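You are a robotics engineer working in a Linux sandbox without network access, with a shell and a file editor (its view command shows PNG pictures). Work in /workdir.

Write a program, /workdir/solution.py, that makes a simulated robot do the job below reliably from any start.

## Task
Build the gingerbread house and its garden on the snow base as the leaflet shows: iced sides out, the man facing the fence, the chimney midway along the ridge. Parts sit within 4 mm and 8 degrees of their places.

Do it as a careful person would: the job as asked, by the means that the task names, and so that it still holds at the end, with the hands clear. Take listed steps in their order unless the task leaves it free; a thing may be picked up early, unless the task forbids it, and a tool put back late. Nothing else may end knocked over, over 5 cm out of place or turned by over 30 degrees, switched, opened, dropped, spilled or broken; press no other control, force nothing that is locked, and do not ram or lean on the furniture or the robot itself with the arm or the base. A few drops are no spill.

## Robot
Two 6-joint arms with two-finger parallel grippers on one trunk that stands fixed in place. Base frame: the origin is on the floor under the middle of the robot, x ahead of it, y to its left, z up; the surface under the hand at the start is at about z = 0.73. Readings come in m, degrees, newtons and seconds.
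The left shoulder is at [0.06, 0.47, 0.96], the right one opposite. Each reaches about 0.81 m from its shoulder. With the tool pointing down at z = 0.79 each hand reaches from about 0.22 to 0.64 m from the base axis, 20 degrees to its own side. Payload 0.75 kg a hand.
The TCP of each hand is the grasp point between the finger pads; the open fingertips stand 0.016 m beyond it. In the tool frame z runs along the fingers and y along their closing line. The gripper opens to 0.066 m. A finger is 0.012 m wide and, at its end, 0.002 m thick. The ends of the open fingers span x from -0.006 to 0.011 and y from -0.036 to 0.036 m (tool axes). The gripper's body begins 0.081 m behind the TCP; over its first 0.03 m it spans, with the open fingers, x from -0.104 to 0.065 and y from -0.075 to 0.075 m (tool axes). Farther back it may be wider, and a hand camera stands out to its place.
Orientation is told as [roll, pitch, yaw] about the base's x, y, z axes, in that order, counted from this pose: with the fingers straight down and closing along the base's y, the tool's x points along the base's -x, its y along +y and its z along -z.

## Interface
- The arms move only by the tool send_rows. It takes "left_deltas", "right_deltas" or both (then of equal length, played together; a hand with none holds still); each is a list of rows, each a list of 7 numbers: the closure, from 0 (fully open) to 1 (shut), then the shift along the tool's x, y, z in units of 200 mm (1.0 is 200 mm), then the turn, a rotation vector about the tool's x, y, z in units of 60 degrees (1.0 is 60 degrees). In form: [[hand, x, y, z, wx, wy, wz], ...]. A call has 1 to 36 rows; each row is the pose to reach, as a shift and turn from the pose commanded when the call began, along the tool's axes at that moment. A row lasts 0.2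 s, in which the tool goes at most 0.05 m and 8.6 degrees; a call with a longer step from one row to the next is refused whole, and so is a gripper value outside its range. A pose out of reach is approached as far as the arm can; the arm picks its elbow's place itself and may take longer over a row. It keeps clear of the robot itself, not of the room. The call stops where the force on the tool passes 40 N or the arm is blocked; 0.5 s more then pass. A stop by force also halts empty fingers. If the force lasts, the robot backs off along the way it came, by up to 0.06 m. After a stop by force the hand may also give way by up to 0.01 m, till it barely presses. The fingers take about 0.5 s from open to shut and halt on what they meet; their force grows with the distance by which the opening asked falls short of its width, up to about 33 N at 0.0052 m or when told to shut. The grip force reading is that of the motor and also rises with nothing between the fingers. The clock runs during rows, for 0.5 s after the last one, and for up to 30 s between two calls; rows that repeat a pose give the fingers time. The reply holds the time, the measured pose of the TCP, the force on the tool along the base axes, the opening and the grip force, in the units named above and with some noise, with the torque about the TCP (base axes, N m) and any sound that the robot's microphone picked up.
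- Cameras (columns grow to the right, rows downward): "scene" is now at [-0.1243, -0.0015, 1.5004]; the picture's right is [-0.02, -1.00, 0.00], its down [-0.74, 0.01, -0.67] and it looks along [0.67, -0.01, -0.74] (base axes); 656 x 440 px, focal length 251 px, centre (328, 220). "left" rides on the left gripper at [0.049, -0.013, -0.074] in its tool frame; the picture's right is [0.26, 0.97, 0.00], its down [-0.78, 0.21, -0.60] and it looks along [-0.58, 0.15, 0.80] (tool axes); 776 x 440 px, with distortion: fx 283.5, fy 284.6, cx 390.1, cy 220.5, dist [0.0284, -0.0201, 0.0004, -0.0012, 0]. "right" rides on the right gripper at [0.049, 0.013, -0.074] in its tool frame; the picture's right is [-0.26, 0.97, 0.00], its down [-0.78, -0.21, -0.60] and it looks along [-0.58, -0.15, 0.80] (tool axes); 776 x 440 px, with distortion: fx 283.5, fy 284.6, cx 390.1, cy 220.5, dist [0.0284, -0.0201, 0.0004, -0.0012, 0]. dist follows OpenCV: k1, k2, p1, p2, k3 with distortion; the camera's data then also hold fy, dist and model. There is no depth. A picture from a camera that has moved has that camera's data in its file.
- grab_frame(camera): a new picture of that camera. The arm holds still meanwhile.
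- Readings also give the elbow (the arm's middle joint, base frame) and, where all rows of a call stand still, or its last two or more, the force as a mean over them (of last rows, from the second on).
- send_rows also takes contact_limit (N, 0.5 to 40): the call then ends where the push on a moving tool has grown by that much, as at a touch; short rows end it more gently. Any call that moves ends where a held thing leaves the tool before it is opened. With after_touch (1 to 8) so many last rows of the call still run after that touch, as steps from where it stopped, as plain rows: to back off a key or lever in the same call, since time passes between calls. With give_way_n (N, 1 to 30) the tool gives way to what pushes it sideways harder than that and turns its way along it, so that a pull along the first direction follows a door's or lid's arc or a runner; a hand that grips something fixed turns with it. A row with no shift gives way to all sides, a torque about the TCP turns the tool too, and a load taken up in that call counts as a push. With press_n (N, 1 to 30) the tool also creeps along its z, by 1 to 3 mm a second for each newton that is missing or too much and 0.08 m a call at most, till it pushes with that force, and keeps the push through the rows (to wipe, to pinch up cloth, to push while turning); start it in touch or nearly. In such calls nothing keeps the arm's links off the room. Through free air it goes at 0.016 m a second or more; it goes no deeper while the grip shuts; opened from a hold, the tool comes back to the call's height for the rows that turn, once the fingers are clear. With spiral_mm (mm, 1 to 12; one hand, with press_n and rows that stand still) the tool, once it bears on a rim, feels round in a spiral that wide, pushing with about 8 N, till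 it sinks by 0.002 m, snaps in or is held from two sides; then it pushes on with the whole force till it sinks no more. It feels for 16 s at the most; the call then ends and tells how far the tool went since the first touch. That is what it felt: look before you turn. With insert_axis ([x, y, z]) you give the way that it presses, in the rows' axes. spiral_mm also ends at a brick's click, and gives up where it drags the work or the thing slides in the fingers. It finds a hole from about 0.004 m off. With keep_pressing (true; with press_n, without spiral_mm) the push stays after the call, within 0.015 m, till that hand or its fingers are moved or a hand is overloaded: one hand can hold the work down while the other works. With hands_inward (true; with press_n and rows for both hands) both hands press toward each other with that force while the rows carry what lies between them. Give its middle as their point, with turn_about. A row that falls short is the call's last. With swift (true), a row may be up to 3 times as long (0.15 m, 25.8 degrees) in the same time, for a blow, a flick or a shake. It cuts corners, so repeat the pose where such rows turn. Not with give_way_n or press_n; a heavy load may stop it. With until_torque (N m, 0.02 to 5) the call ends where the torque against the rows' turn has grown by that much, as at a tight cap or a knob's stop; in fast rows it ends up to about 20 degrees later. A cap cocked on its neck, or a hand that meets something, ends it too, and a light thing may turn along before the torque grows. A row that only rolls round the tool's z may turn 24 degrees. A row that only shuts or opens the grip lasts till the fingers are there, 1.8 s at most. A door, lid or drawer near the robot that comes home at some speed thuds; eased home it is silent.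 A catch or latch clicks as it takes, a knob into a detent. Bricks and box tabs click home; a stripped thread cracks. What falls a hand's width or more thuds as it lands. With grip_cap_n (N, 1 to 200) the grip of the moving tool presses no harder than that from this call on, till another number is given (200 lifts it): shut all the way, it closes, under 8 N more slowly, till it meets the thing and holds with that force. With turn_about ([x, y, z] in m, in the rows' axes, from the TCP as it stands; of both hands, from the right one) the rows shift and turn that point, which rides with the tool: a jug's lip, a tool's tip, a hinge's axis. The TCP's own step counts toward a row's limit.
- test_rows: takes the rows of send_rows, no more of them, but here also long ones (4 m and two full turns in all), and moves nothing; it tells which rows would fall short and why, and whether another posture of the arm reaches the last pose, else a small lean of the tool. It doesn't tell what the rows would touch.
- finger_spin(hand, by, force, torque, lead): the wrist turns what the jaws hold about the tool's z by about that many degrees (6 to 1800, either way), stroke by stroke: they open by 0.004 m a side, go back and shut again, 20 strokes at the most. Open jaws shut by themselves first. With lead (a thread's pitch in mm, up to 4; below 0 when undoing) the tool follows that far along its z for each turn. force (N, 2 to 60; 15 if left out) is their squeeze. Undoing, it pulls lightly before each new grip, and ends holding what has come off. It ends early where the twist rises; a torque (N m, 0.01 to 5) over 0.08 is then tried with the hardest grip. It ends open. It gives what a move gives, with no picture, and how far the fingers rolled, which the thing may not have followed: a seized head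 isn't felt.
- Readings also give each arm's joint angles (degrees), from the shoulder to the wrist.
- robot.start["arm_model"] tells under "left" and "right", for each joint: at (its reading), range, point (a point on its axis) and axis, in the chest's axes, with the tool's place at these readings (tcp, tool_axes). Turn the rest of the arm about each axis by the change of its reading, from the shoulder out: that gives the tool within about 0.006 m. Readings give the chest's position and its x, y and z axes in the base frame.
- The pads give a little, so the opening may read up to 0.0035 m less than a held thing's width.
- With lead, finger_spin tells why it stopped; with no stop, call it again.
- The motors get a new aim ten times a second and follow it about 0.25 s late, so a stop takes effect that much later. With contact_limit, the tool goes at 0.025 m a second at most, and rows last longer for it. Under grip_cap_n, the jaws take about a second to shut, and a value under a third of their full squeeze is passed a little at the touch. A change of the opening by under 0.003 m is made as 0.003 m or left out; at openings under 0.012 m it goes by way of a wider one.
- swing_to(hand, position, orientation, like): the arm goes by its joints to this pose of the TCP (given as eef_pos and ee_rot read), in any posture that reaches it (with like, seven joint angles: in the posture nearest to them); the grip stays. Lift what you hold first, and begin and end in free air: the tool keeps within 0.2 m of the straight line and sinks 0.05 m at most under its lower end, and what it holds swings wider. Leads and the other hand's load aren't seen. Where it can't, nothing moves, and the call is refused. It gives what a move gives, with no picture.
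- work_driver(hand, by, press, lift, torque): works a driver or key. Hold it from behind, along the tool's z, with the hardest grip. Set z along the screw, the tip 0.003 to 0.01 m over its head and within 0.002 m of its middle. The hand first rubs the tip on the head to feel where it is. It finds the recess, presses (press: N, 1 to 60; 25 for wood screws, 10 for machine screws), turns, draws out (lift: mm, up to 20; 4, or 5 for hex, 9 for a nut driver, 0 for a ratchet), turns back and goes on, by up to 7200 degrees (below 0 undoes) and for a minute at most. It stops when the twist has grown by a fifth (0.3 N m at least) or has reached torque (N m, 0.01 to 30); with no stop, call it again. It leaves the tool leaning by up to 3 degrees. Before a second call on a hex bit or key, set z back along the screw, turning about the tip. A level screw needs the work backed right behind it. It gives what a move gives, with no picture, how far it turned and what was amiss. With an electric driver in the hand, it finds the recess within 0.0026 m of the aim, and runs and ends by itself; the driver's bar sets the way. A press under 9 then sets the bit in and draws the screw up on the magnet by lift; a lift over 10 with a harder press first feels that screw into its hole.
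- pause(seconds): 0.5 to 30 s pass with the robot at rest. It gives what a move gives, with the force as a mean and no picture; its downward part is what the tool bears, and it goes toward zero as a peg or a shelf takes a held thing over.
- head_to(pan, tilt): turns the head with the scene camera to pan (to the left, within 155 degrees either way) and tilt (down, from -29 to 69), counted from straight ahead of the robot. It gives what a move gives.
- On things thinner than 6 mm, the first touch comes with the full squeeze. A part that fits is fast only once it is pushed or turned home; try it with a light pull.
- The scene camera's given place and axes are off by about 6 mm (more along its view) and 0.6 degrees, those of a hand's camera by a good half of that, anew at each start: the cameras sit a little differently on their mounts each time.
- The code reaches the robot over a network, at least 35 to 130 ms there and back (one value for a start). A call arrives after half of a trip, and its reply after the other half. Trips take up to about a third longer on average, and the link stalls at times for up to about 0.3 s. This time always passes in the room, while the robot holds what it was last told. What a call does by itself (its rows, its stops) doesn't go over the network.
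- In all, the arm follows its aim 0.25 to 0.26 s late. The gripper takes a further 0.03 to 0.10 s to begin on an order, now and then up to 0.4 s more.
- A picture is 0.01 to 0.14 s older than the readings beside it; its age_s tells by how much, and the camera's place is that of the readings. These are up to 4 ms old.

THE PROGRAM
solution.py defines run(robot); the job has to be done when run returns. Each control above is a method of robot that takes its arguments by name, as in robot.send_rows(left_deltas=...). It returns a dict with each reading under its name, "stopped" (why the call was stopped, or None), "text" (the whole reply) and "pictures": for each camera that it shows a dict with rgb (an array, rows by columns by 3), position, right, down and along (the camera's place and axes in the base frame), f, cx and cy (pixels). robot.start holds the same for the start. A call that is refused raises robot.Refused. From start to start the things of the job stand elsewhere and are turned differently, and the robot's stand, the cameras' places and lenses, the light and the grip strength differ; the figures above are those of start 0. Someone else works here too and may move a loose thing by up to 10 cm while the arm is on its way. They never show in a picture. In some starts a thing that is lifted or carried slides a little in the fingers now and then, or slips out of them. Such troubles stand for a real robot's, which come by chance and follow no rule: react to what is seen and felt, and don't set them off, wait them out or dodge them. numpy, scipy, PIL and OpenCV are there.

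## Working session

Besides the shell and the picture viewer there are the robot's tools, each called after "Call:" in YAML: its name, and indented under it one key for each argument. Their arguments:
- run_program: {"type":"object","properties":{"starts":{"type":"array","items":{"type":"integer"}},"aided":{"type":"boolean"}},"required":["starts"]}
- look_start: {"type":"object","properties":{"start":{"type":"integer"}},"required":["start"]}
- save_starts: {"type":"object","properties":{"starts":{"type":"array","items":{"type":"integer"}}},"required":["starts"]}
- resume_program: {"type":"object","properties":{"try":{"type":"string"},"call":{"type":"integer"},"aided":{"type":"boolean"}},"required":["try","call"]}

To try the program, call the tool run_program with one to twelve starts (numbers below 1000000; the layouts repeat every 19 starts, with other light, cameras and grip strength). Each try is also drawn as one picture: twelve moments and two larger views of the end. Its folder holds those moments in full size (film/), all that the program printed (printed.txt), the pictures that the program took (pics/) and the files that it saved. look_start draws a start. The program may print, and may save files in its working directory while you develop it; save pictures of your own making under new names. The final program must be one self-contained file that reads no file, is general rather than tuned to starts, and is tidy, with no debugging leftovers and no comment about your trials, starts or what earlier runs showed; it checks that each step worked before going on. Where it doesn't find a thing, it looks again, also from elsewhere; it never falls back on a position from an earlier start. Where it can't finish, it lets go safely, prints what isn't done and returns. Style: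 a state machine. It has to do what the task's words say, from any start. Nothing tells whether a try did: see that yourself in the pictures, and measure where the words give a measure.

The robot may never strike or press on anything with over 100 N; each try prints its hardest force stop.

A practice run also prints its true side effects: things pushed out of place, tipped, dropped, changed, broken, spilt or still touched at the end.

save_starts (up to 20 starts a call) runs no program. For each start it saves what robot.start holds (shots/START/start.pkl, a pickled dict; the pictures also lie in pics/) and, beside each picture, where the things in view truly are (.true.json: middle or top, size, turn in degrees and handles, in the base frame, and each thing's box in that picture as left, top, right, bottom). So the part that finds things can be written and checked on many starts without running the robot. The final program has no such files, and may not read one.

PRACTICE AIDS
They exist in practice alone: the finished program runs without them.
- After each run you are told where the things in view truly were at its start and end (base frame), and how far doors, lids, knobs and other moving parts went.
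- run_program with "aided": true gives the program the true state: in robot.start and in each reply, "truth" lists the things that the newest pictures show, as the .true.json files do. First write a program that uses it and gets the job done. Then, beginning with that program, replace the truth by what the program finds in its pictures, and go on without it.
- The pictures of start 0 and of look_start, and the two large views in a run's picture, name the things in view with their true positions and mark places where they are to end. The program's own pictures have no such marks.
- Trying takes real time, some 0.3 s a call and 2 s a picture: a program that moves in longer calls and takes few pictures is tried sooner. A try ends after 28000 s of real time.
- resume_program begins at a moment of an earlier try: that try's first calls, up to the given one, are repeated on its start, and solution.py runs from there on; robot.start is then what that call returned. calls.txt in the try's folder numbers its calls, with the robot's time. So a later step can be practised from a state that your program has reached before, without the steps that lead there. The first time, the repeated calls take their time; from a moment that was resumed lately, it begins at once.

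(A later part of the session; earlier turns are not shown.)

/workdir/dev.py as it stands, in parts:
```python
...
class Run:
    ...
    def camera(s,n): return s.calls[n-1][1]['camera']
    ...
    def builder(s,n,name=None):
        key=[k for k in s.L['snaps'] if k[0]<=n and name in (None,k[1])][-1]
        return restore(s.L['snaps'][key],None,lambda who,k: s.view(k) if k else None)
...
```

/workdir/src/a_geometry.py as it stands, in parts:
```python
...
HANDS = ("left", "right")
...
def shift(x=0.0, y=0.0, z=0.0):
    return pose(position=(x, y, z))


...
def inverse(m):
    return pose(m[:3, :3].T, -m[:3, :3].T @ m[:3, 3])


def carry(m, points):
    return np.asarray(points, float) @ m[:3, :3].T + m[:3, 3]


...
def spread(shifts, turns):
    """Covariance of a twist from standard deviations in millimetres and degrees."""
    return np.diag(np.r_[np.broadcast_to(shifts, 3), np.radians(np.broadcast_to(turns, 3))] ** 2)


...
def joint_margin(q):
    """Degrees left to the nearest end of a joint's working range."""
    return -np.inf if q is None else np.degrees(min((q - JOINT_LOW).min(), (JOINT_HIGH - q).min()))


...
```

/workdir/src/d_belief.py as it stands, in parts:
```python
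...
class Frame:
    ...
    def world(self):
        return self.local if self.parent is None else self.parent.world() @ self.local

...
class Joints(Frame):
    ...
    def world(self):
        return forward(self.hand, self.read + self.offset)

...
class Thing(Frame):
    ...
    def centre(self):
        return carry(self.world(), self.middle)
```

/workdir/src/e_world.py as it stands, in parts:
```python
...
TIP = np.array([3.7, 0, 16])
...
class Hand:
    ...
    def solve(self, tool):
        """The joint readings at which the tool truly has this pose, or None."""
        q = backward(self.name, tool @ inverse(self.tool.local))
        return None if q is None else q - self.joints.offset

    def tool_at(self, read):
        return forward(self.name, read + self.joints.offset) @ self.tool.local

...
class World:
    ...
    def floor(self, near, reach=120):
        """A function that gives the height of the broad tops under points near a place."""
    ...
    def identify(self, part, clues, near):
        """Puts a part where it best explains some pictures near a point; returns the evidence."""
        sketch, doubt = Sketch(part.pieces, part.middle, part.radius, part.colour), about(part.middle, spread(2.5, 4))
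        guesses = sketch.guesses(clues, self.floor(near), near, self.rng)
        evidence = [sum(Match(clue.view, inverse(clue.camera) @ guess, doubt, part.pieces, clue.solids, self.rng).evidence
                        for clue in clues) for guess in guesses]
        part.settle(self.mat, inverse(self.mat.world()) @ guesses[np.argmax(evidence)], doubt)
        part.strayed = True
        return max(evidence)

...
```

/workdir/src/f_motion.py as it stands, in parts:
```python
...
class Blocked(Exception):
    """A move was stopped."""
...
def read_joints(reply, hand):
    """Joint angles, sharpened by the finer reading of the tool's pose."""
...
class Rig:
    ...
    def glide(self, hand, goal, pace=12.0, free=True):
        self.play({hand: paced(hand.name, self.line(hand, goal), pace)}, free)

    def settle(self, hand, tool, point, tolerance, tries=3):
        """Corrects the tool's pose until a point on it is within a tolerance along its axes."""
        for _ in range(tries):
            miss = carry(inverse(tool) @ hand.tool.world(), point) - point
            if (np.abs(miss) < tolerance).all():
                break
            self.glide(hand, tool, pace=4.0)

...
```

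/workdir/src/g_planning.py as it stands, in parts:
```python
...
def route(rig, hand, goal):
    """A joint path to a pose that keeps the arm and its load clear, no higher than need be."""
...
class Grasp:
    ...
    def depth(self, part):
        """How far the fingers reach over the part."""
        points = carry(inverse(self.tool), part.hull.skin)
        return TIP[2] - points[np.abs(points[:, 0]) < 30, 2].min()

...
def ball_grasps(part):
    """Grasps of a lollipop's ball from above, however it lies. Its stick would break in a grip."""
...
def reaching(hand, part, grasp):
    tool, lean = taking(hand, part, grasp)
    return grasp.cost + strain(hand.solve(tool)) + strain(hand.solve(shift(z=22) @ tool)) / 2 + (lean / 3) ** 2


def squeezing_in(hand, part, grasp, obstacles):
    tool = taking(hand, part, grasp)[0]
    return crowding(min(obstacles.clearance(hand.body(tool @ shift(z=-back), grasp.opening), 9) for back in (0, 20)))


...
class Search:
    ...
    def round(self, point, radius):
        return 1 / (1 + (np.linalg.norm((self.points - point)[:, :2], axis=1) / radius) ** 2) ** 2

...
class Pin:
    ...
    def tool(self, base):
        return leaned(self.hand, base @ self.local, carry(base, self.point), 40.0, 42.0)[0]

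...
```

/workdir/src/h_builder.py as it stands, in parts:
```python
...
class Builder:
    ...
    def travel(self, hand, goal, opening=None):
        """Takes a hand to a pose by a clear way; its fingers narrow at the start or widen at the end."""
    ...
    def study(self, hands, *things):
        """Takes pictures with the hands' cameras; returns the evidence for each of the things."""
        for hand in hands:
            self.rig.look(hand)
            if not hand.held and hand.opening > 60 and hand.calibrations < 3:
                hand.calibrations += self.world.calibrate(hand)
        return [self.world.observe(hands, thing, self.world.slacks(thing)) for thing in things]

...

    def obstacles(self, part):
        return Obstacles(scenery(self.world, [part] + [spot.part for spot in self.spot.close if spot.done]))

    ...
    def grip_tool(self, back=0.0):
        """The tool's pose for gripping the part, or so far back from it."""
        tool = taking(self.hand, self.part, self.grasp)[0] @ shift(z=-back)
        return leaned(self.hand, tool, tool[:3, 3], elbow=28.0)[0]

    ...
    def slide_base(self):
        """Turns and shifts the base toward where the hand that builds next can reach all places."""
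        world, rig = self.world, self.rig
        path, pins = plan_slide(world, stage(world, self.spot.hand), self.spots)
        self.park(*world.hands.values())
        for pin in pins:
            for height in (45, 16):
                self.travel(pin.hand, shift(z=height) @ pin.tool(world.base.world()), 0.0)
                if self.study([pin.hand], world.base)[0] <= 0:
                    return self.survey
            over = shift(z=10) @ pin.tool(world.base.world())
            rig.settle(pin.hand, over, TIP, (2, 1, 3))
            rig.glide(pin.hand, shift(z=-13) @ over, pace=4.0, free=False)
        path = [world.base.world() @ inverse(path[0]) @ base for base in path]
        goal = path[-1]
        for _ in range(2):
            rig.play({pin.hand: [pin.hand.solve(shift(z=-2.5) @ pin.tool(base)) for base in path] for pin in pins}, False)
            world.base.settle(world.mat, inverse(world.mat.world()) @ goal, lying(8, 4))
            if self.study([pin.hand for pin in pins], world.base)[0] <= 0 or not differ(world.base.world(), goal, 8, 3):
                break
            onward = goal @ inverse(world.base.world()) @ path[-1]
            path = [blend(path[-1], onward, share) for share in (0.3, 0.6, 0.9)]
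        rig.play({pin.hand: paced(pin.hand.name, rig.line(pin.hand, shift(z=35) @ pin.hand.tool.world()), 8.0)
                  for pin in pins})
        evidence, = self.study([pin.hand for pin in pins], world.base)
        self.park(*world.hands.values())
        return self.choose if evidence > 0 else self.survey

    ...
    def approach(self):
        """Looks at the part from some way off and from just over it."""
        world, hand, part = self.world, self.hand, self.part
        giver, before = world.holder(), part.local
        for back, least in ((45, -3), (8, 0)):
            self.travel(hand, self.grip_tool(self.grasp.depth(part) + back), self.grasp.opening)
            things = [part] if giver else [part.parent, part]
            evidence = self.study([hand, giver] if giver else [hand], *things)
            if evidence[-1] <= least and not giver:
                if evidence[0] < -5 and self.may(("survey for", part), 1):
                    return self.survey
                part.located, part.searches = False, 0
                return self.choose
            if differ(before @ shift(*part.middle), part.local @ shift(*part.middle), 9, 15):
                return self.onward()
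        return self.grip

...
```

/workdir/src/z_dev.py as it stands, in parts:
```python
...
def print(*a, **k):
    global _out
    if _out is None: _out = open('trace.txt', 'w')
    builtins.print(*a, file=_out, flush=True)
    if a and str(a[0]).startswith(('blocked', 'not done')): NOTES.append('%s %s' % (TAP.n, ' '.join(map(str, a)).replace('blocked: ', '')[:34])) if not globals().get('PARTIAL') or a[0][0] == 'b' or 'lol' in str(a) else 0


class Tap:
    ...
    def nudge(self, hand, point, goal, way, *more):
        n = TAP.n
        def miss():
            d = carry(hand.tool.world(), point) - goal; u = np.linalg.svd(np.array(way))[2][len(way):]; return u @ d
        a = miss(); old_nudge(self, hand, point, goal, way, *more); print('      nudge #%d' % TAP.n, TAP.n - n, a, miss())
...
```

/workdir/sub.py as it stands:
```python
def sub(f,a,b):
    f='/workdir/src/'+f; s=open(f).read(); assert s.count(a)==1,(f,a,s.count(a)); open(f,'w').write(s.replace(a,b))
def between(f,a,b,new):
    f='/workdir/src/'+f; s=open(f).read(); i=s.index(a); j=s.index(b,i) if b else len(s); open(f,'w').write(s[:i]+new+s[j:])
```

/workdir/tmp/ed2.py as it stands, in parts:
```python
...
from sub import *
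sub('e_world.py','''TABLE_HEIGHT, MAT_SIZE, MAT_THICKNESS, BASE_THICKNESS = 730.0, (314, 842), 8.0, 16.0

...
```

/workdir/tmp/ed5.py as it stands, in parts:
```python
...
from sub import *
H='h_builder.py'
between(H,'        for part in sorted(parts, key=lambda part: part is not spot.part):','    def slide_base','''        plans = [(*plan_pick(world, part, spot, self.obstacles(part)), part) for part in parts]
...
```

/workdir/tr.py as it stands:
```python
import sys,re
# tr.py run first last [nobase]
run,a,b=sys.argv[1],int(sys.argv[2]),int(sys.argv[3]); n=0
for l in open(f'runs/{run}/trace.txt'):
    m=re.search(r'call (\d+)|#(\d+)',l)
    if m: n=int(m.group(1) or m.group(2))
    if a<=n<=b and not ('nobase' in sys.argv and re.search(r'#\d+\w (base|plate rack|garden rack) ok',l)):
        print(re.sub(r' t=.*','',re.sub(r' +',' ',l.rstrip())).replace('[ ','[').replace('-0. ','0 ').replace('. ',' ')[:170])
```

View /workdir/runs/044_start10/film.png

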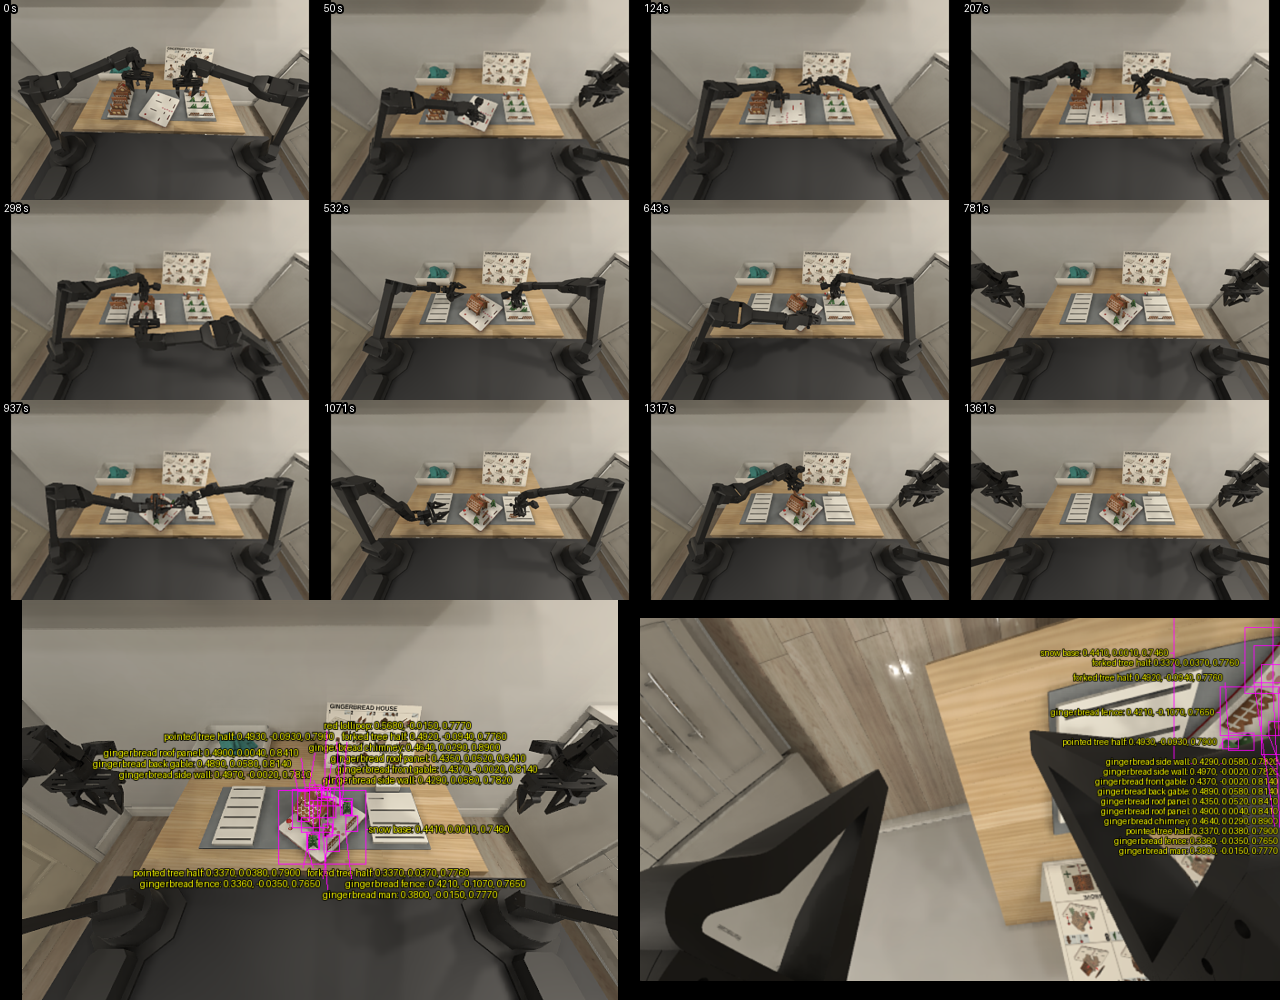

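```bash
cd /workdir; for k in "left roof" "right roof" "chimney" "back gable" "front gable" "left wall" "right wall"; do echo "$k: $(grep -h "FINAL $k" runs/044_start*/trace.txt | sed 's/.*\[//; s/\]//' | awk '{printf "(%s %s %s)", $1,$2,$3}')"; done; grep -h "RESULT .* roof" runs/044_start{8,12,15}/trace.txt | cut -c1-150; python3 - <<'E'
import pickle,numpy as np
L=pickle.load(open('runs/044_start5/log.pkl','rb'))
for n in range(249,260):
    c=L['calls'][n-1]; r=c[2]; print(n,c[0],[ (k[0],len(v)) for k,v in c[1].items() if 'delt' in k],r['left_eef_pos'],r['left_contact_force'],r['right_eef_pos'],r['right_contact_force'])
E
python3 tr.py 044_start5 238 252 | cut -c1-150
```

```text
left roof: (-2.5 1.6 -0.6)(-2.7 0.2 -0.6)(-2.7 0.2 -0.6)(-3.3 -0.4 -0.6)(-3.1 1. -0.6)(-2.6 0.2 -0.6)(-2.1 0.9 -0.6)(-2.5 0.2 -0.6)(-1.8 -0.5 -0.6)(-3.4 1. -0.6)
right roof: (1.2 1.5 -0.6)(1. -1.2 -0.6)(1.1 0.2 -0.6)(-0.4 -1.2 -0.6)(0.5 0.7 -0.6)(1.8 -0.7 -0.6)(1.1 0.4 -0.6)(0.5 0.7 -0.6)(1.2 -0.1 -0.6)(0.4 1. -0.6)
chimney: (-0.3 1.9 1.5)(-0.4 1.2 1.5)(-1. 2. 1.5)(-1.9 -0.8 1.5)(-1.7 -0.2 1.5)(-0.4 0.5 1.5)(-0.5 0.6 1.5)(-1. 0.5 1.5)(-0.3 -0.3 1.5)(-1.1 0.6 1.5)
back gable: (-1.1 0.9 0.)(0.1 -0.5 1.)(-1.3 -0.4 0.)(-1.2 -0.5 0.)(-1.7 0.1 0.)(-0.4 0.2 0.)(-0.6 0.4 0.)(-0.3 0.1 0.)(-0.3 0.1 0.)(-1.3 -0.4 0.)
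front gable: (-1.1 0.1 0.)(-1.1 0.1 1.)(-1.1 0.1 0.)(-1.8 -0.5 0.)(-1.6 0.8 0.)(-0.4 -0.6 0.)(-0.4 0.8 0.)(-1. 0.1 0.)(-0.3 -0.6 0.)(-1.1 0.1 0.)
left wall: (-0.7 0.8 0.5)(-0.8 1. 0.5)(-1. -0.5 0.5)(-0.8 -0.6 0.5)(-1.3 -0. 0.5)(-0. 0. 0.5)(-0.3 0.3 0.5)(-0.6 0.7 0.5)(0.1 -0.1 0.5)(-0.8 1. 0.5)
right wall: (-0. 0.1 0.5)(-0.2 -1.3 0.5)(-0.7 0.9 0.5)(-0.8 -0.5 0.5)(-0.6 0.9 0.5)(-0. 0.1 0.5)(-0.7 0.9 0.5)(-0.7 -0.5 0.5)(0. 0.2 0.5)(-1.5 0.2 0.5)
    RESULT left roof panel True jams 2 [2.1 0.3] [-1.5  1.3 -0.6] true [-0.5  1.9 -0.6  0.  45. ]
    RESULT right roof panel True jams 1 [2.  0.9] [ 2.   0.3 -0.1] true [ 1.2  0.2 -0.6 -1.  45. ]
    RESULT left roof panel True jams 1 [1.1 0.3] [-0.7 -0.4 -0.7] true [-0.8 -0.4 -0.6  0.  45. ]
    RESULT right roof panel True jams 1 [2.3 1. ] [ 1.4 -1.8 -0.2] true [-0.1 -1.6 -0.6  0.  45. ]
    RESULT left roof panel True jams 1 [1.9 0.3] [-1.7  0.7 -0.6] true [-1.4  1.  -0.6  0.  45. ]
    RESULT right roof panel True jams 1 [2.6 1.1] [ 2.  -1.6 -0.1] true [ 0.4  0.  -0.6  0.  45. ]
 base ok | #238l e32 q0.89 s39 z1.1 d0.3/0.0 | #239r e53 q0.93 s106 z1.5 d0.6/0.0
 back gable ok | #238l e7 q0.98 s5 z0.8 d0.5/0.3 | #239r e2 q0.64 s3 z0.3 d0.5/0.3
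 front gable NO | #238l e-1 q0.37 s7 z1.1 d0.6/0.3 | #239r e1 q0.43 s4 z0.2 d0.1/0.0
 roof ok | #238l e16 q0.58 s225 z3.8 d1.1/0.8 | #239r e15 q0.97 s13 z2.2 d0.7/0.6
 roof ok | #238l e7 q0.57 s17 z0.9 d0.3/0.1 | #239r e42 q0.75 s171 z1.6 d0.4/0.3
 seat #239 [0.7 -0.3 -1.3 0.2 -0.1 0.2]
 held [0 -0.5 0.2 1.8 -0.4 0 ] 6.0
RELEASE [right roof panel] call 239
INSPECT [right roof panel] call 241
 base ok | #242l e33 q0.99 s32 z1.1 d0.4/0.1 | #243r e54 q0.92 s103 z0.5 d0.1/0.0
 back gable ok | #242l e0 q0.00 s2 z0.0 d0.1/0.1 | #243r e0 q0.40 s3 z0.3 d0.1/0.1
 front gable NO | #242l e-3 q0.21 s7 z1.0 d0.5/0.3 | #243r e2 q0.53 s4 z0.7 d0.3/0.3
 roof ok | #242l e19 q0.59 s268 z4.0 d1.4/0.2 | #243r e18 q0.93 s16 z1.6 d0.4/0.5
 roof ok | #242l e5 q0.60 s23 z3.4 d1.1/1.0 | #243r e36 q0.73 s171 z0.9 d1.1/1.1
 RESULT right roof panel True jams 1 [1.6 1 ] [1.5 0.3 -0.6] true [0.4 0 -0.6 0 45 ]
CHOOSE [right roof panel] call 243
SLIDE_BASE [chimney] call 243
 base ok | #247l e33 q0.78 s85 z1.2 d0.6/0.3
 base ok | #249l e34 q0.86 s53 z1.0 d0.5/0.0Traceback (most recent call last):
  File "<stdin>", line 4, in <module>
KeyError: 'left_eef_pos'
```

```bash
cd /workdir; python3 - <<'E'
import pickle,numpy as np
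L=pickle.load(open('runs/044_start5/log.pkl','rb'))
for n in range(246,261):
    c=L['calls'][n-1]; r=c[2]
    if c[0]=='send_rows': print(n,[ (k[0],len(v)) for k,v in c[1].items() if 'delt' in k],*[r.get(k) for k in ('left_eef_pos','left_ee_rot','left_contact_force','right_eef_pos','right_contact_force')], [(t['centre'],t['yaw']) for t in r.get('truth',[]) if 'base' in t['name']])
print(L['calls'][257][2]['text'][:900])
E
python3 show.py 044_start5 249,255,264,266 0.8 2
```

```text
246 [('l', 16)] [0.3297, 0.1727, 0.8099] [1.4, -16.7, -90.3] [-2.6, 1.3, 1.6] [0.2336, -0.5241, 1.0479] [2.2, -0.8, 0.3] [([0.426, 0.105, 0.746], -90.0)]
248 [('l', 1)] [0.332, 0.1721, 0.7822] [1.6, -16.5, -90.3] [-1.5, 2.5, 2.0] [0.2335, -0.5241, 1.0479] [1.3, -0.8, 0.0] [([0.426, 0.105, 0.746], -90.0)]
250 [('l', 2)] [0.3318, 0.1715, 0.7776] [1.8, -16.4, -90.3] [-1.1, 1.6, 1.9] [0.2335, -0.5241, 1.0479] [1.8, -0.7, 0.8] [([0.426, 0.105, 0.746], -90.0)]
251 [('l', 6)] [0.3345, 0.17, 0.7742] [2.2, -17.1, -90.0] [-7.2, 7.7, 26.8] [0.2336, -0.5239, 1.0479] [0.4, -0.1, 0.9] [([0.426, 0.105, 0.746], -90.0)]
252 [('r', 22)] [0.3347, 0.1696, 0.7742] [2.2, -17.1, -89.9] [-6.1, 8.0, 23.9] [0.3897, -0.0171, 0.8026] [-2.8, -4.9, 0.3] [([0.426, 0.105, 0.746], -90.0)]
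254 [('r', 1)] [0.3347, 0.1696, 0.7742] [2.2, -17.1, -89.9] [-7.1, 7.8, 24.5] [0.393, -0.0182, 0.7765] [0.3, 1.1, 1.2] [([0.426, 0.105, 0.746], -90.0)]
256 [('r', 2)] [0.3348, 0.1695, 0.7742] [2.2, -17.1, -89.9] [-6.0, 8.9, 24.7] [0.3922, -0.0194, 0.7661] [-0.7, -1.9, 2.0] [([0.426, 0.105, 0.746], -90.0)]
257 [('r', 5)] [0.3349, 0.1695, 0.7741] [2.2, -17.1, -89.9] [-5.6, 8.0, 23.4] [0.3924, -0.0194, 0.7591] [-2.4, -4.7, 10.0] [([0.426, 0.105, 0.746], -90.0)]
258 [('l', 14), ('r', 14)] [0.337, 0.1648, 0.7749] [2.4, -16.8, -85.7] [1.0, -1.3, -1.1] [0.3929, -0.0208, 0.7591] [0.1, -1.8, 5.0] [([0.427, 0.103, 0.746], -90.0)]
259 [('l', 8)] [0.3346, 0.1737, 0.8065] [1.9, -16.9, -85.6] [2.4, -3.4, -2.0] [0.393, -0.0208, 0.7591] [-0.8, -1.6, 1.8] [([0.427, 0.103, 0.746], -90.0)]
260 [('r', 8)] [0.3343, 0.174, 0.8066] [1.9, -16.9, -85.6] [1.5, -2.7, -2.6] [0.3928, -0.0261, 0.7909] [3.8, 5.4, -2.8] [([0.427, 0.103, 0.746], -90.0)]
t: 433.6
left_eef_pos: [0.337, 0.1648, 0.7749]
left_ee_rot: [2.4, -16.8, -85.7]
left_contact_force: [1.0, -1.3, -1.1]
left_ft_torque: [-0.05, -0.08, -0.01]
left_opening: 0.0002
left_gripper_force: 0.1
left_joint angles: [43.2, 25.3, 0.0, 117.8, 23.2, 24.5, -62.3]
left_elbow: [0.1929, 0.3449, 1.206]
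right_eef_pos: [0.3929, -0.0208, 0.7591]
right_ee_rot: [-2.7, 11.6, -90.5]
right_contact_force: [0.1, -1.8, 5.0]
right_ft_torque: [-0.03, 0.08, -0.05]
right_opening: 0.0
right_gripper_force: 21.2
right_joint angles: [50.1, 51.3, 0.0, 67.9, 11.8, 54.0, 133.9]
right_elbow: [0.234, -0.262, 1.101]
left joints allow a turn about the tool's z of: [110.0, -240.0]
right joints allow a turn about the tool's z of: [40.0, -310.0]
chest position: [-0.0003, -0.0002, 0.9602]
chest axes: [[1.0, -0.0002, 0.0001], [0.0002, 1.0, 0.0], [-0.0001, 0.0, 1.0]]
head pan, tilt: [-0.1, 48.1]
stops so far: 1, the hardes
```

View /workdir/tmp/m.png

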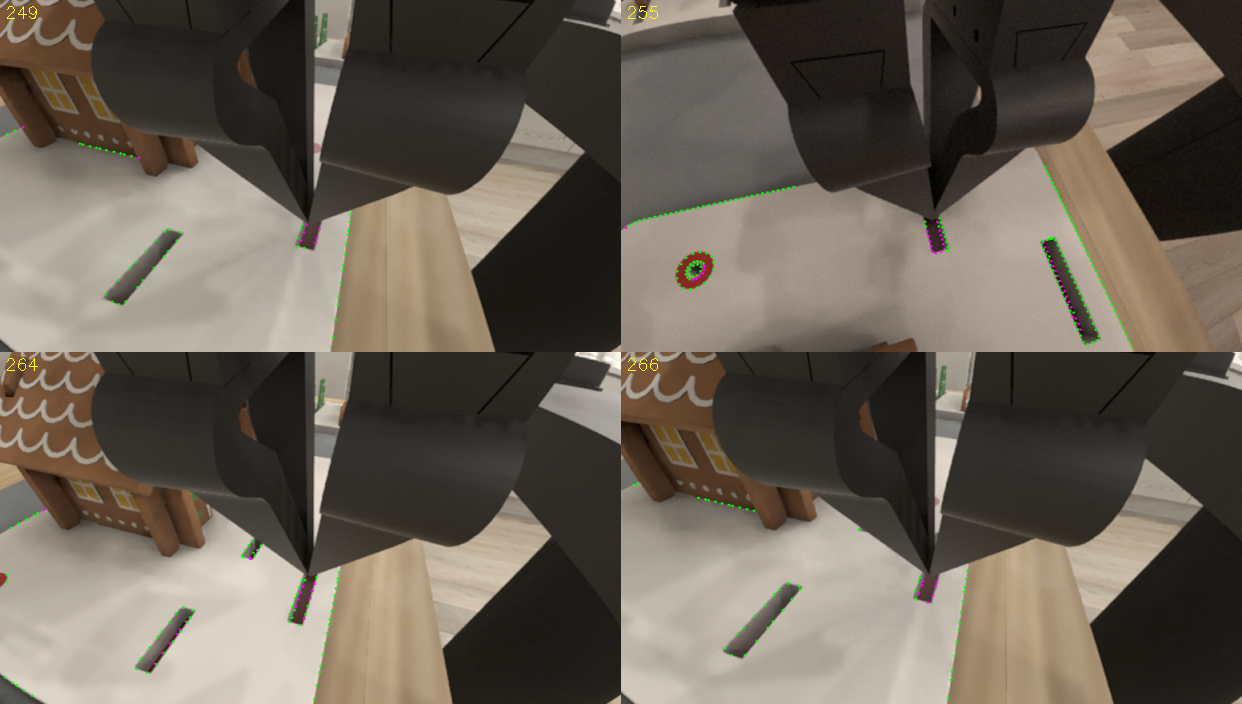

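```bash
cd /workdir; cat > tmp/a.py <<'E'
from dev import *
R=Run('044_start1'); b=R.builder(582,'choose'); w=b.world
spot=next(s for s in b.spots if s.name=='left lollipop'); part=next(p for p in w.parts if p.name=='lollipop' and p.parent is not w.base)
b.spot=b.wanted=spot; print(part.world())
obs=b.obstacles(part); h=w.hands['right']; out=[]
for g in ball_grasps(part):
    c=reaching(h,part,g)
    if c<30:
        c2=squeezing_in(h,part,g,obs)
        if c2<np.inf: out.append((c+c2,c,c2,g))
out.sort(key=lambda e:e[0]); print(len(out))
b.part,b.hand=part,h
for c,c1,c2,g in out[:8]:
    b.grasp=g; t=part.world()@g.tool
    print(round(c,1),round(c1,1),round(c2,1),t[:3,2],'depth',round(g.depth(part),1),[None if q is None else np.degrees(q).round() for q in (h.solve(b.grip_tool(k)) for k in (0,g.depth(part)+8,g.depth(part)+45))])
b.grasp=out[0][3]
try: print(len(route(b.rig,h,b.grip_tool(b.grasp.depth(part)+45))))
except Exception as e: traceback.print_exc()
E
python3 tmp/a.py 2>&1 | cut -c1-220; grep -n "def joint_margin" -B3 -A8 src/a_geometry.py
```

```text
Traceback (most recent call last):
  File "/workdir/tmp/a.py", line 17, in <module>
    try: print(len(route(b.rig,h,b.grip_tool(b.grasp.depth(part)+45))))
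                   ~~~~~^^^^^^^^^^^^^^^^^^^^^^^^^^^^^^^^^^^^^^^^^^^^^
  File "/workdir/src/g_planning.py", line 100, in route
    raise NoWay("out of reach")
dev.NoWay: out of reach
[[  -0.01   -0.06    1.    712.99]
 [  -0.86    0.5     0.02 -207.33]
 [  -0.5    -0.86   -0.05  738.73]
 [   0.      0.      0.      1.  ]]
1
24.8 11.8 13.1 [ 0.57  0.09 -0.81] depth 39.9 [array([ 23.,  68.,  43., -13.,  36., 169.]), array([ 24.,  56.,  60., -16.,  32., 173.]), array([ 25.,  48.,  68., -17.,  31., 174.])]
144-                     np.arccos(np.clip(rest[2, 2], -1, 1)), np.arctan2(rest[2, 1], -rest[2, 0])])
145-
146-
147:def joint_margin(q):
148-    """Degrees left to the nearest end of a joint's working range."""
149-    return -np.inf if q is None else np.degrees(min((q - JOINT_LOW).min(), (JOINT_HIGH - q).min()))
150-
151-
152-def camera_mount(hand):
153-    s = 1 if hand == "left" else -1
154-    axes = [[0.256 * s, -0.776, -0.5764], [0.9667, 0.2056 * s, 0.1527 * s], [0, -0.5963, 0.8028]]
155-    return pose(Rotation.from_matrix(axes).as_matrix(), (48.5, -12.8 * s, -73.9))
```

```bash
cd /workdir; sed -n '/^class Sketch/,/^# -----/p' src/c_vision.py; grep -n "JOINT_LOW\|JOINT_HIGH" src/a_geometry.py | head -3; grep -h "identify" runs/044_start*/trace.txt | cut -c1-170
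```

```text
class Sketch:
    """What a shape shows from every side, as coloured points; it finds the shape in any pose."""

    def __init__(self, pieces, middle, radius, own_colour):
        k = np.arange(150)
        height = (2 * k + 1) / len(k) - 1
        self.sides = np.c_[np.sqrt(1 - height ** 2)[:, None] * np.c_[np.cos(2.4 * k), np.sin(2.4 * k)], height]
        grid = np.mgrid[-1:1:70j, -1:1:70j].reshape(2, -1).T * radius
        points, colours, areas = [], [], []
        for side in self.sides:
            eye = middle + 2000 * side
            rays = grid @ np.linalg.svd(side[None])[2][1:] - 2000 * side
            depth, colour, _ = cast(rays, [(shift(*-eye), pieces)])
            hits = np.flatnonzero(np.isfinite(depth))
            areas.append(len(hits) * (radius / 35) ** 2)
            hits = hits[np.linspace(0, len(hits) - 1, 130).astype(int)]
            points.append(eye + rays[hits] * depth[hits, None])
            colours.append(colour[hits])
        self.points, self.colours, self.areas = np.array(points), np.array(colours), np.array(areas)
        self.anchor, self.radius = self.points[self.colours == own_colour].mean(0), radius
        self.points -= self.anchor

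    def score(self, clues, floor, turns, places, blur):
        total = 0
        for clue in clues:
            side = (np.einsum("ni,nij->nj", clue.camera[:3, 3] - places, turns) @ self.sides.T).argmax(1)
            points = self.points[side] @ turns.transpose(0, 2, 1) + places[:, None]
            sunk = np.clip(floor(points) - points[..., 2] - 2, 0, 8).mean(1)
            total += (clue.score(points, self.colours[side], blur) - sunk / 20) * self.areas[side]
        return total

    def guesses(self, clues, floor, near, rng, count=12000):
        """The likeliest distinct poses in the room, for a shape whose colour was seen near a point."""
        turns = Rotation.random(count, random_state=rng)
        level = turns.as_quat() * np.where(rng.random((count, 1)) < 0.5, (0.1, 0.1, 1, 1), (1, 1, 0.1, 0.1))
        turns = np.r_[turns.as_matrix()[::2], Rotation.from_quat(level).as_matrix()[1::2]]
        places = near + np.outer(rng.uniform(-10, 70, count) * rng.random(count), unit(clues[0].camera[:3, 3] - near))
        places += rng.normal(size=(count, 3)) * self.radius / 12
        best = np.argsort(-self.score(clues, floor, turns, places, 9))[:50]
        turns, places = turns[best], places[best]
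        for size, blur in ((1, 7), (1, 5), (0.7, 5), (0.7, 3), (0.5, 3), (0.5, 3), (0.3, 1), (0.2, 1), (0.15, 1)):
            steps = rng.normal(size=(len(turns), 60, 6)) * size * (rng.random((len(turns), 60, 6)) < 0.6)
            steps[:, 0] = 0
            tried = Rotation.from_rotvec(steps[..., 3:].reshape(-1, 3) * 0.2).as_matrix() @ np.repeat(turns, 60, 0)
            moved = (places[:, None] + steps[..., :3] * 5).reshape(-1, 3)
            scores = self.score(clues, floor, tried, moved, blur)
            best = scores.reshape(-1, 60).argmax(1) + 60 * np.arange(len(turns))
            turns, places = tried[best], moved[best]
        found = []
        for k in np.argsort(-scores[best]):
            guess = pose(turns[k], places[k]) @ shift(*-self.anchor)
            if all(np.abs(guess - other)[:3, 2:].dot((30, 1)).max() > 8 for other in found):
                found.append(guess)
        return found[:5]

104:JOINT_LOW = np.radians([-120, -100, 22, -165, 14, -170])
105:JOINT_HIGH = np.radians([120, 68, 165, 165, 122, 170])
149:    return -np.inf if q is None else np.degrees(min((q - JOINT_LOW).min(), (JOINT_HIGH - q).min()))
    identify lollipop near [ 705.3 -333.6  739.7] e72 [ 687.6 -336.   739.7] [9.8 1.7 0.2] true [ 687. -339.  741.] 101.0 90
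    identify lollipop near [ 709.5 -206.5  740. ] e77 [ 689.6 -207.   740.7] [10.   0.2 -0.5] true [ 687. -339.  741.] 101.0 90
    identify lollipop near [ 629.9 -315.5  773.1] e41 [ 620.7 -322.7  768.7] [ 0.6  0.2 10. ] true [ 630. -318.  772.] -90.0 0
    identify lollipop near [ 625.7 -215.4  746.6] e62 [ 640.2 -239.6  743.3] [-5.1  8.3  2.2] true [ 630. -318.  772.] -90.0 0
    identify man near [393.5 -30.5 762. ] e39 [389.  -30.  768.8] [-6.3 -7.6 -1.2] true [394. -28. 771.] -40.0 71
    identify man near [398.4 -14.9 762.8] e44 [401.4 -15.4 757.8] [-0.   0.2 10. ] true [408. -12. 758.] -109.0 90
    identify lollipop near [ 576.1 -237.   762.4] e60 [ 593.6 -223.7  753.6] [-6.7 -6.1  4.3] true [ 600. -220.  754.] 4.0 65
    identify lollipop near [ 655.1 -158.5  743.1] e56 [ 639.1 -151.9  741. ] [ 9.3 -3.5  1.1] true [ 600. -220.  754.] 4.0 65
    identify lollipop near [ 631.9 -306.6  777.1] e46 [ 625.1 -310.4  770.8] [ 1.8 -2.1  9.6] true [ 630. -318.  772.] -90.0 0
    identify lollipop near [ 619.8 -108.3  743.6] e72 [ 625.  -138.   749.2] [-2.3  9.7  0. ] true [ 630. -318.  772.] -90.0 0
    identify roof near [340.9 329.1 760.3] e93 [357.2 336.3 782.5] [-10.    0.1   0.4] true [362. 337. 784.] -90.0 0
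    identify lollipop near [ 514.2 -362.9  746.8] e81 [ 510.7 -345.5  747.7] [ 2.4 -9.7  0.1] true [ 516. -345.  749.] 13.0 90
    identify lollipop near [ 503.5 -216.9  747.1] e67 [ 533.8 -218.7  746.6] [-10.    0.9   0.2] true [ 516. -345.  749.] 13.0 90
    identify lollipop near [ 642.3 -306.5  781. ] e61 [ 652.8 -315.1  761.6] [-4.5  3.4  8.3] true [ 650. -312.  759.] 86.0 34
    identify lollipop near [630.   38.1 750.2] e79 [647.9  27.6 751.6] [-8.8  4.8  0. ] true [ 650. -312.  759.] 86.0 34
    identify back gable near [640.2 309.4 757.3] e-13 [633.7 322.9 794.6] [9.9 1.  1.1] true [616. 334. 797.] -90.0 0
    identify back gable near [649.8 333.6 751.9] e54 [631.8 324.  789.9] [10.  -0.3  0.2] true [616. 334. 797.] -90.0 0
    identify lollipop near [ 707.8 -323.7  739.2] e44 [ 673.8 -328.9  768.9] [2.  1.2 9.7] true [ 679. -316.  772.] -90.0 0
    identify lollipop near [ 696.2 -214.4  744.5] e77 [ 695.7 -187.5  744.7] [  0.5 -10.   -0.2] true [ 679. -316.  772.] -90.0 0
    identify lollipop near [ 666.4 -299.   744.9] e39 [ 640.6 -299.3  772.3] [-0.2 -0.3 10. ] true [ 630. -317.  772.] -90.0 0
    identify lollipop near [ 654.2 -100.8  741.5] e77 [ 637.8 -127.4  751.9] [ 1.6  9.9 -0.3] true [ 630. -317.  772.] -90.0 0
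    identify back gable near [565.  126.5 749.5] e85 [571.5 114.3 745.7] [-1.2 -0.3 -9.9] true [574. 109. 751.] 57.0 99
    identify lollipop near [ 651.3 -321.6  777. ] e46 [ 642.2 -326.6  772.3] [1.2 0.3 9.9] true [ 644. -331.  772.] -89.0 0
    identify lollipop near [ 642.7 -153.8  747.9] e74 [ 649.2 -126.6  749.9] [-3.  -9.5 -0.3] true [ 644. -331.  772.] -89.0 0
    identify lollipop near [ 652.  -318.7  744.7] e36 [ 617.3 -325.4  777.1] [2.1 0.8 9.7] true [ 630. -317.  772.] -90.0 0
    identify lollipop near [ 625.1 -252.3  782.6] e51 [ 625.5 -258.7  775.9] [ 0.   0.3 10. ] true [ 630. -317.  772.] -90.0 0
```

```bash
cd /workdir; cat > tmp/e.py <<'E'
from sub import *
sub('a_geometry.py','14, -170])','14, -173])')
sub('a_geometry.py','122, 170])','122, 173])')
sub('e_world.py','''        guesses = sketch.guesses(clues, self.floor(near), near, self.rng)
''','''        floor = self.floor(near)
        guesses = sketch.guesses(clues, floor, near, self.rng)
''')
sub('e_world.py','''        part.settle(self.mat, inverse(self.mat.world()) @ guesses[np.argmax(evidence)], doubt)
''','''        place = guesses[np.argmax(evidence)]
        corners = carry(place, part.hull.corners)
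        sunk = (floor(corners) - corners[:, 2]).max()
        part.settle(self.mat, inverse(self.mat.world()) @ shift(z=sunk * (0 < sunk < 7)) @ place, doubt)
''')
sub('h_builder.py','''        for back, least in ((45, -3), (8, 0)):
            self.travel(hand, self.grip_tool(self.grasp.depth(part) + back), self.grasp.opening)
''','''        for backs, least in (((45, 25, 8), -3), ((8,), 0)):
            tools = [self.grip_tool(self.grasp.depth(part) + back) for back in backs]
            self.travel(hand, next((tool for tool in tools if joint_margin(hand.solve(tool)) > -2), tools[0]), self.grasp.opening)
''')
sub('h_builder.py','''            for height in (45, 16):
                self.travel(pin.hand, shift(z=height) @ pin.tool(world.base.world()), 0.0)
                if self.study([pin.hand], world.base)[0] <= 0:
                    return self.survey
            over = shift(z=10) @ pin.tool(world.base.world())
            rig.settle(pin.hand, over, TIP, (2, 1, 3))
            rig.glide(pin.hand, shift(z=-13) @ over, pace=4.0, free=False)
''','''            for height in (45, 16):
                self.travel(pin.hand, shift(z=height) @ pin.tool(world.base.world()), 0.0)
                if self.study([pin.hand], world.base)[0] <= 0:
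                    return self.survey
            self.set_pin(pin)
''')
sub('h_builder.py','''    def obstacles(self, part):''','''    def set_pin(self, pin):
        """Lowers a hand's shut finger tips from just over the base into their slot."""
        hand, base, rig = pin.hand, self.world.base, self.rig
        for _ in range(4):
            over = shift(z=9) @ pin.tool(base.world())
            rig.settle(hand, over, TIP, (2, 1, 3))
            rig.nudge(hand, TIP, carry(over, TIP), [Z, base.world()[:3, 0]], 1.0)
            rig.glide(hand, shift(z=-12) @ over, pace=4.0, free=False)
            if carry(inverse(base.world()) @ hand.tool.world(), TIP)[2] < -3:
                return
            rig.glide(hand, shift(z=5) @ over, pace=4.0)
            self.study([hand], base)
        raise Blocked("the finger tips miss the slot")

    def obstacles(self, part):''')
E
python3 tmp/e.py
cat > tmp/a.py <<'E'
from dev import *
R=Run('044_start1'); b=R.builder(582,'choose'); w=b.world
spot=next(s for s in b.spots if s.name=='left lollipop'); part=next(p for p in w.parts if p.name=='lollipop' and p.parent is not w.base)
b.spot=b.wanted=spot; place=part.world(); part.located=False; floor=w.floor(part.centre()); part.located=True
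c=carry(place,part.hull.corners); sunk=(floor(c)-c[:,2]).max(); print('sunk',sunk, w.mat.world()[2,3])
part.settle(w.mat,inverse(w.mat.world())@shift(z=sunk)@place,spread(1,1))
obs=b.obstacles(part); h=w.hands['right']; out=[]
for g in ball_grasps(part):
    c=reaching(h,part,g)
    if c<30:
        c2=squeezing_in(h,part,g,obs)
        if c2<np.inf: out.append((c+c2,c,c2,g))
out.sort(key=lambda e:e[0]); print(len(out))
b.part,b.hand=part,h
for c,c1,c2,g in out[:8]:
    b.grasp=g; t=part.world()@g.tool
    print(round(c,1),round(c1,1),round(c2,1),t[:3,2],'depth',round(g.depth(part),1),[None if q is None else np.degrees(q).round() for q in (h.solve(b.grip_tool(k)) for k in (0,g.depth(part)+8,g.depth(part)+45))])
E
python3 tmp/a.py 2>&1 | cut -c1-220
python3 - <<'E'
import pickle,glob,numpy as np
# depth of pins: tool z after set, per run
for d in sorted(glob.glob('/workdir/runs/044_start*')):
    L=pickle.load(open(d+'/log.pkl','rb')); S=L['states']; out=[]
    for k,(name,spot,n) in enumerate(S):
        if name=='slide_base':
            for i in range(n,S[k+1][2]):
                c=L['calls'][i]
                if 'left_deltas' in c[1] and 'right_deltas' in c[1]:
                    r=L['calls'][i-1][2]; out.append((round(r['left_contact_force'][2]),round(r['right_contact_force'][2]))); break
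    print(d[-7:],out)
E
```

```text
sunk 2.8928351055870962 736.9098542489477
8
18.1 7.0 11.1 [ 0.58  0.31 -0.75] depth 40.3 [array([ 20.,  65.,  50.,  14.,  25., -32.]), array([ 19.,  53.,  66.,  18.,  20., -36.]), array([ 19.,  46.,  76.,  20.,  19., -38.])]
21.9 8.2 13.6 [ 0.62  0.21 -0.75] depth 32.6 [array([22., 64., 51., -6., 24., -4.]), array([22., 55., 65., -8., 20., -2.]), array([22., 47., 75., -9., 18., -1.])]
22.0 9.1 12.9 [ 0.55  0.19 -0.81] depth 40.6 [array([ 21.,  67.,  45.,  -1.,  33., 149.]), array([ 21.,  55.,  61.,  -2.,  29., 150.]), array([ 22.,  47.,  70.,  -2.,  28., 151.])]
22.0 8.7 13.3 [ 0.58  0.31 -0.75] depth 38.3 [array([ 20.,  64.,  51.,  14.,  24., -32.]), array([ 19.,  53.,  66.,  18.,  20., -36.]), array([ 19.,  46.,  76.,  20.,  19., -38.])]
22.6 6.5 16.1 [ 0.62  0.21 -0.75] depth 34.6 [array([22., 65., 50., -6., 24., -4.]), array([22., 55., 65., -8., 20., -2.]), array([22., 47., 75., -9., 18., -1.])]
23.0 9.1 13.9 [ 0.49  0.41 -0.77] depth 30.6 [array([ 17.,  67.,  45.,  28.,  33., -39.]), array([ 16.,  58.,  59.,  32.,  30., -45.]), array([ 15.,  50.,  68.,  35.,  29., -48.])]
23.8 10.6 13.2 [ 0.55  0.19 -0.81] depth 38.6 [array([ 21.,  66.,  46.,  -1.,  33., 150.]), array([ 21.,  55.,  61.,  -2.,  29., 150.]), array([ 22.,  47.,  70.,  -2.,  28., 151.])]
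24.6 11.4 13.2 [ 0.55  0.19 -0.81] depth 38.6 [array([ 22.,  68.,  42.,  -1.,  35., -30.]), array([ 22.,  56.,  59.,  -2.,  30., -29.]), array([ 22.,  48.,  68.,  -2.,  29., -29.])]
_start1 [(11, 7), (10, 9)]
start10 [(9, 8), (15, 12)]
start11 [(10, 9), (11, 6)]
start12 [(1, 6), (15, 6)]
start15 [(5, 4), (12, 4)]
start16 [(1, 19), (17, 8)]
_start4 [(7, 8), (10, 11)]
_start5 [(7, 4), (23, 10), (15, 5)]
_start6 [(6, 7), (9, 6)]
_start8 [(5, 10), (15, 6)]
```

```bash
cd /workdir; cat > tmp/a.py <<'E'
from dev import *
for d in sorted(glob.glob('/workdir/runs/044_start*')):
    R=Run(d.split('/')[-1]); S=R.L['states']; out=[]
    for k,(name,spot,n) in enumerate(S):
        if name=='slide_base':
            for i in range(n,S[k+1][2]):
                c=R.calls[i]
                if 'left_deltas' in c[1] and 'right_deltas' in c[1]:
                    r=R.calls[i-1][2]
                    for h in HANDS:
                        # last picture of this hand and the base's fit in it
                        o=[o for o in R.obs if o['name']=='base' and o['n']<=i and R.camera(o['n'])==h][-1]
                        b=R.builder(S[k+1][2]); hand=b.world.hands[h]
                        rr=[c[2] for c in R.calls[:o['n']] if c[0]=='send_rows'][-1]
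                        T0,T1=(hand.tool_at(read_joints(x,h)) for x in (rr,r))
                        P=carry(inverse(o['place'])@inverse(hand.camera.local)@inverse(T0)@T1,TIP)
                        out.append('%.1f/%.1f/%d'%(min(abs(P[1]+40),abs(P[1]+95)),P[2],r[h+'_contact_force'][2]))
                    break
    print(d[-7:],out)
E
python3 tmp/a.py
```

```text
_start1 ['0.6/-7.0/11', '0.1/-5.7/7', '0.8/-6.8/9', '0.3/-6.4/9']
start10 ['0.1/-6.3/9', '0.1/-5.5/7', '0.5/-5.6/15', '0.7/-6.1/12']
start11 ['0.4/-6.9/10', '1.5/-5.0/8', '0.6/-6.3/10', '0.1/-7.0/6']
start12 ['0.3/-8.2/1', '1.3/-6.7/6', '1.3/-5.1/14', '0.3/-6.3/5']
start15 ['0.4/-8.4/4', '0.5/-8.4/4', '0.6/-6.3/11', '0.1/-6.2/3']
start16 ['1.2/-7.3/1', '0.2/-6.3/18', '0.6/-5.8/16', '0.5/-6.1/7']
_start4 ['2.7/-5.6/7', '0.6/-5.9/8', '0.3/-5.0/10', '0.4/-5.8/11']
_start5 ['1.7/-4.7/7', '0.2/-4.7/3', '3.3/1.5/23', '0.7/-5.9/10', '0.7/-5.3/14', '0.7/-5.8/5']
_start6 ['0.3/-8.8/6', '0.7/-5.1/7', '0.4/-6.1/8', '0.5/-6.1/6']
_start8 ['0.3/-6.5/5', '1.3/-6.7/10', '0.6/-6.4/14', '0.0/-6.5/6']
```

```bash
cd /workdir; sed -i 's/TIP)\[2\] < -3:/TIP)[2] < -2:/' src/h_builder.py; cat > jumps.py <<'E'
"""Parts that moved while the program was working on something else."""
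import pickle,glob,numpy as np,sys
for d in sorted(glob.glob(f'runs/{sys.argv[1]}_start*')):
    L=pickle.load(open(d+'/log.pkl','rb')); last={}; out=[]
    st=lambda n:([('','',0)]+[s for s in L['states'] if s[2]<n])[-1]
    for i,c in enumerate(L['calls']):
        tr=c[2].get('truth') or []
        for t in tr:
            k=t['name']; p=np.array(t['centre'])*1000; name,spot,_=st(i+1); own=k.split()[-1] in (spot or '').split()
            old=last.setdefault(k,[]); single=any(w in k for w in ('chimney','d man','base','gable'))
            if old:
                j=min(range(len(old)),key=lambda j:np.linalg.norm(old[j][0]-p)); dist=np.linalg.norm(old[j][0]-p)
                if dist>40 and len(old)<2 and not single: old.append((p,i+1)); continue
                if dist>7 and name!='slide_base' and not own and st(old[j][1])[0]!='slide_base' and i+1-old[j][1]<12: out.append('%s %d-%d %s %s tilt %s'%(k[-9:],old[j][1],i+1,(p-old[j][0]).round(),(name,spot),t['tilt']))
                old[j]=(p,i+1)
            else: old.append((p,i+1))
    if out: print(d[9:],out[:4])
E
python3 jumps.py 044 | cut -c1-420
```

```text
start1 ["side wall 101-102 [-4. 90.  0.] ('approach', 'back gable') tilt 0", "side wall 102-102 [  4. -90.   0.] ('approach', 'back gable') tilt 0", "side wall 102-103 [-4. 90.  0.] ('approach', 'back gable') tilt 0", "side wall 103-103 [  4. -90.   0.] ('approach', 'back gable') tilt 0"]
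start10 ["side wall 109-110 [-4. 91.  0.] ('approach', 'back gable') tilt 0", "side wall 110-110 [  4. -91.   0.] ('approach', 'back gable') tilt 0", "side wall 110-111 [-4. 91.  0.] ('approach', 'back gable') tilt 0", "side wall 111-111 [  4. -91.   0.] ('approach', 'back gable') tilt 0"]
start11 ["side wall 103-104 [-6. 91.  0.] ('approach', 'back gable') tilt 0", "side wall 104-104 [  6. -91.   0.] ('approach', 'back gable') tilt 0", "side wall 104-105 [-6. 91.  0.] ('approach', 'back gable') tilt 0", "side wall 105-105 [  6. -91.   0.] ('approach', 'back gable') tilt 0"]
start12 ["side wall 116-117 [  3. -90.   0.] ('approach', 'back gable') tilt 0", "side wall 117-117 [-3. 90.  0.] ('approach', 'back gable') tilt 0", "side wall 117-118 [  3. -90.   0.] ('approach', 'back gable') tilt 0", "side wall 118-118 [-3. 90.  0.] ('approach', 'back gable') tilt 0"]
start15 ["side wall 96-97 [ 0. 89.  0.] ('approach', 'back gable') tilt 0", "side wall 97-97 [  0. -89.   0.] ('approach', 'back gable') tilt 0", "side wall 97-98 [ 0. 89.  0.] ('approach', 'back gable') tilt 0", "side wall 98-98 [  0. -89.   0.] ('approach', 'back gable') tilt 0"]
start16 ["side wall 102-103 [ -6. -90.   0.] ('approach', 'back gable') tilt 0", "side wall 103-103 [ 6. 90.  0.] ('approach', 'back gable') tilt 0", "side wall 103-104 [ -6. -90.   0.] ('approach', 'back gable') tilt 0", "side wall 104-104 [ 6. 90.  0.] ('approach', 'back gable') tilt 0"]
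start4 ["side wall 106-107 [ -2. -90.   0.] ('approach', 'back gable') tilt 0", "side wall 107-107 [ 2. 90.  0.] ('approach', 'back gable') tilt 0", "side wall 107-108 [ -2. -90.   0.] ('approach', 'back gable') tilt 0", "side wall 108-108 [ 2. 90.  0.] ('approach', 'back gable') tilt 0"]
start5 ["side wall 103-104 [  0. -89.   0.] ('approach', 'back gable') tilt 0", "side wall 104-104 [ 0. 89.  0.] ('approach', 'back gable') tilt 0", "side wall 104-105 [  0. -89.   0.] ('approach', 'back gable') tilt 0", "side wall 105-105 [ 0. 89.  0.] ('approach', 'back gable') tilt 0"]
start6 ["side wall 107-108 [ -2. -90.   0.] ('approach', 'back gable') tilt 0", "side wall 108-108 [ 2. 90.  0.] ('approach', 'back gable') tilt 0", "side wall 108-109 [ -2. -90.   0.] ('approach', 'back gable') tilt 0", "side wall 109-109 [ 2. 90.  0.] ('approach', 'back gable') tilt 0"]
start8 ["side wall 106-107 [  4. -90.   0.] ('approach', 'back gable') tilt 0", "side wall 107-107 [-4. 90.  0.] ('approach', 'back gable') tilt 0", "side wall 107-108 [  4. -90.   0.] ('approach', 'back gable') tilt 0", "side wall 108-108 [-4. 90.  0.] ('approach', 'back gable') tilt 0"]
```

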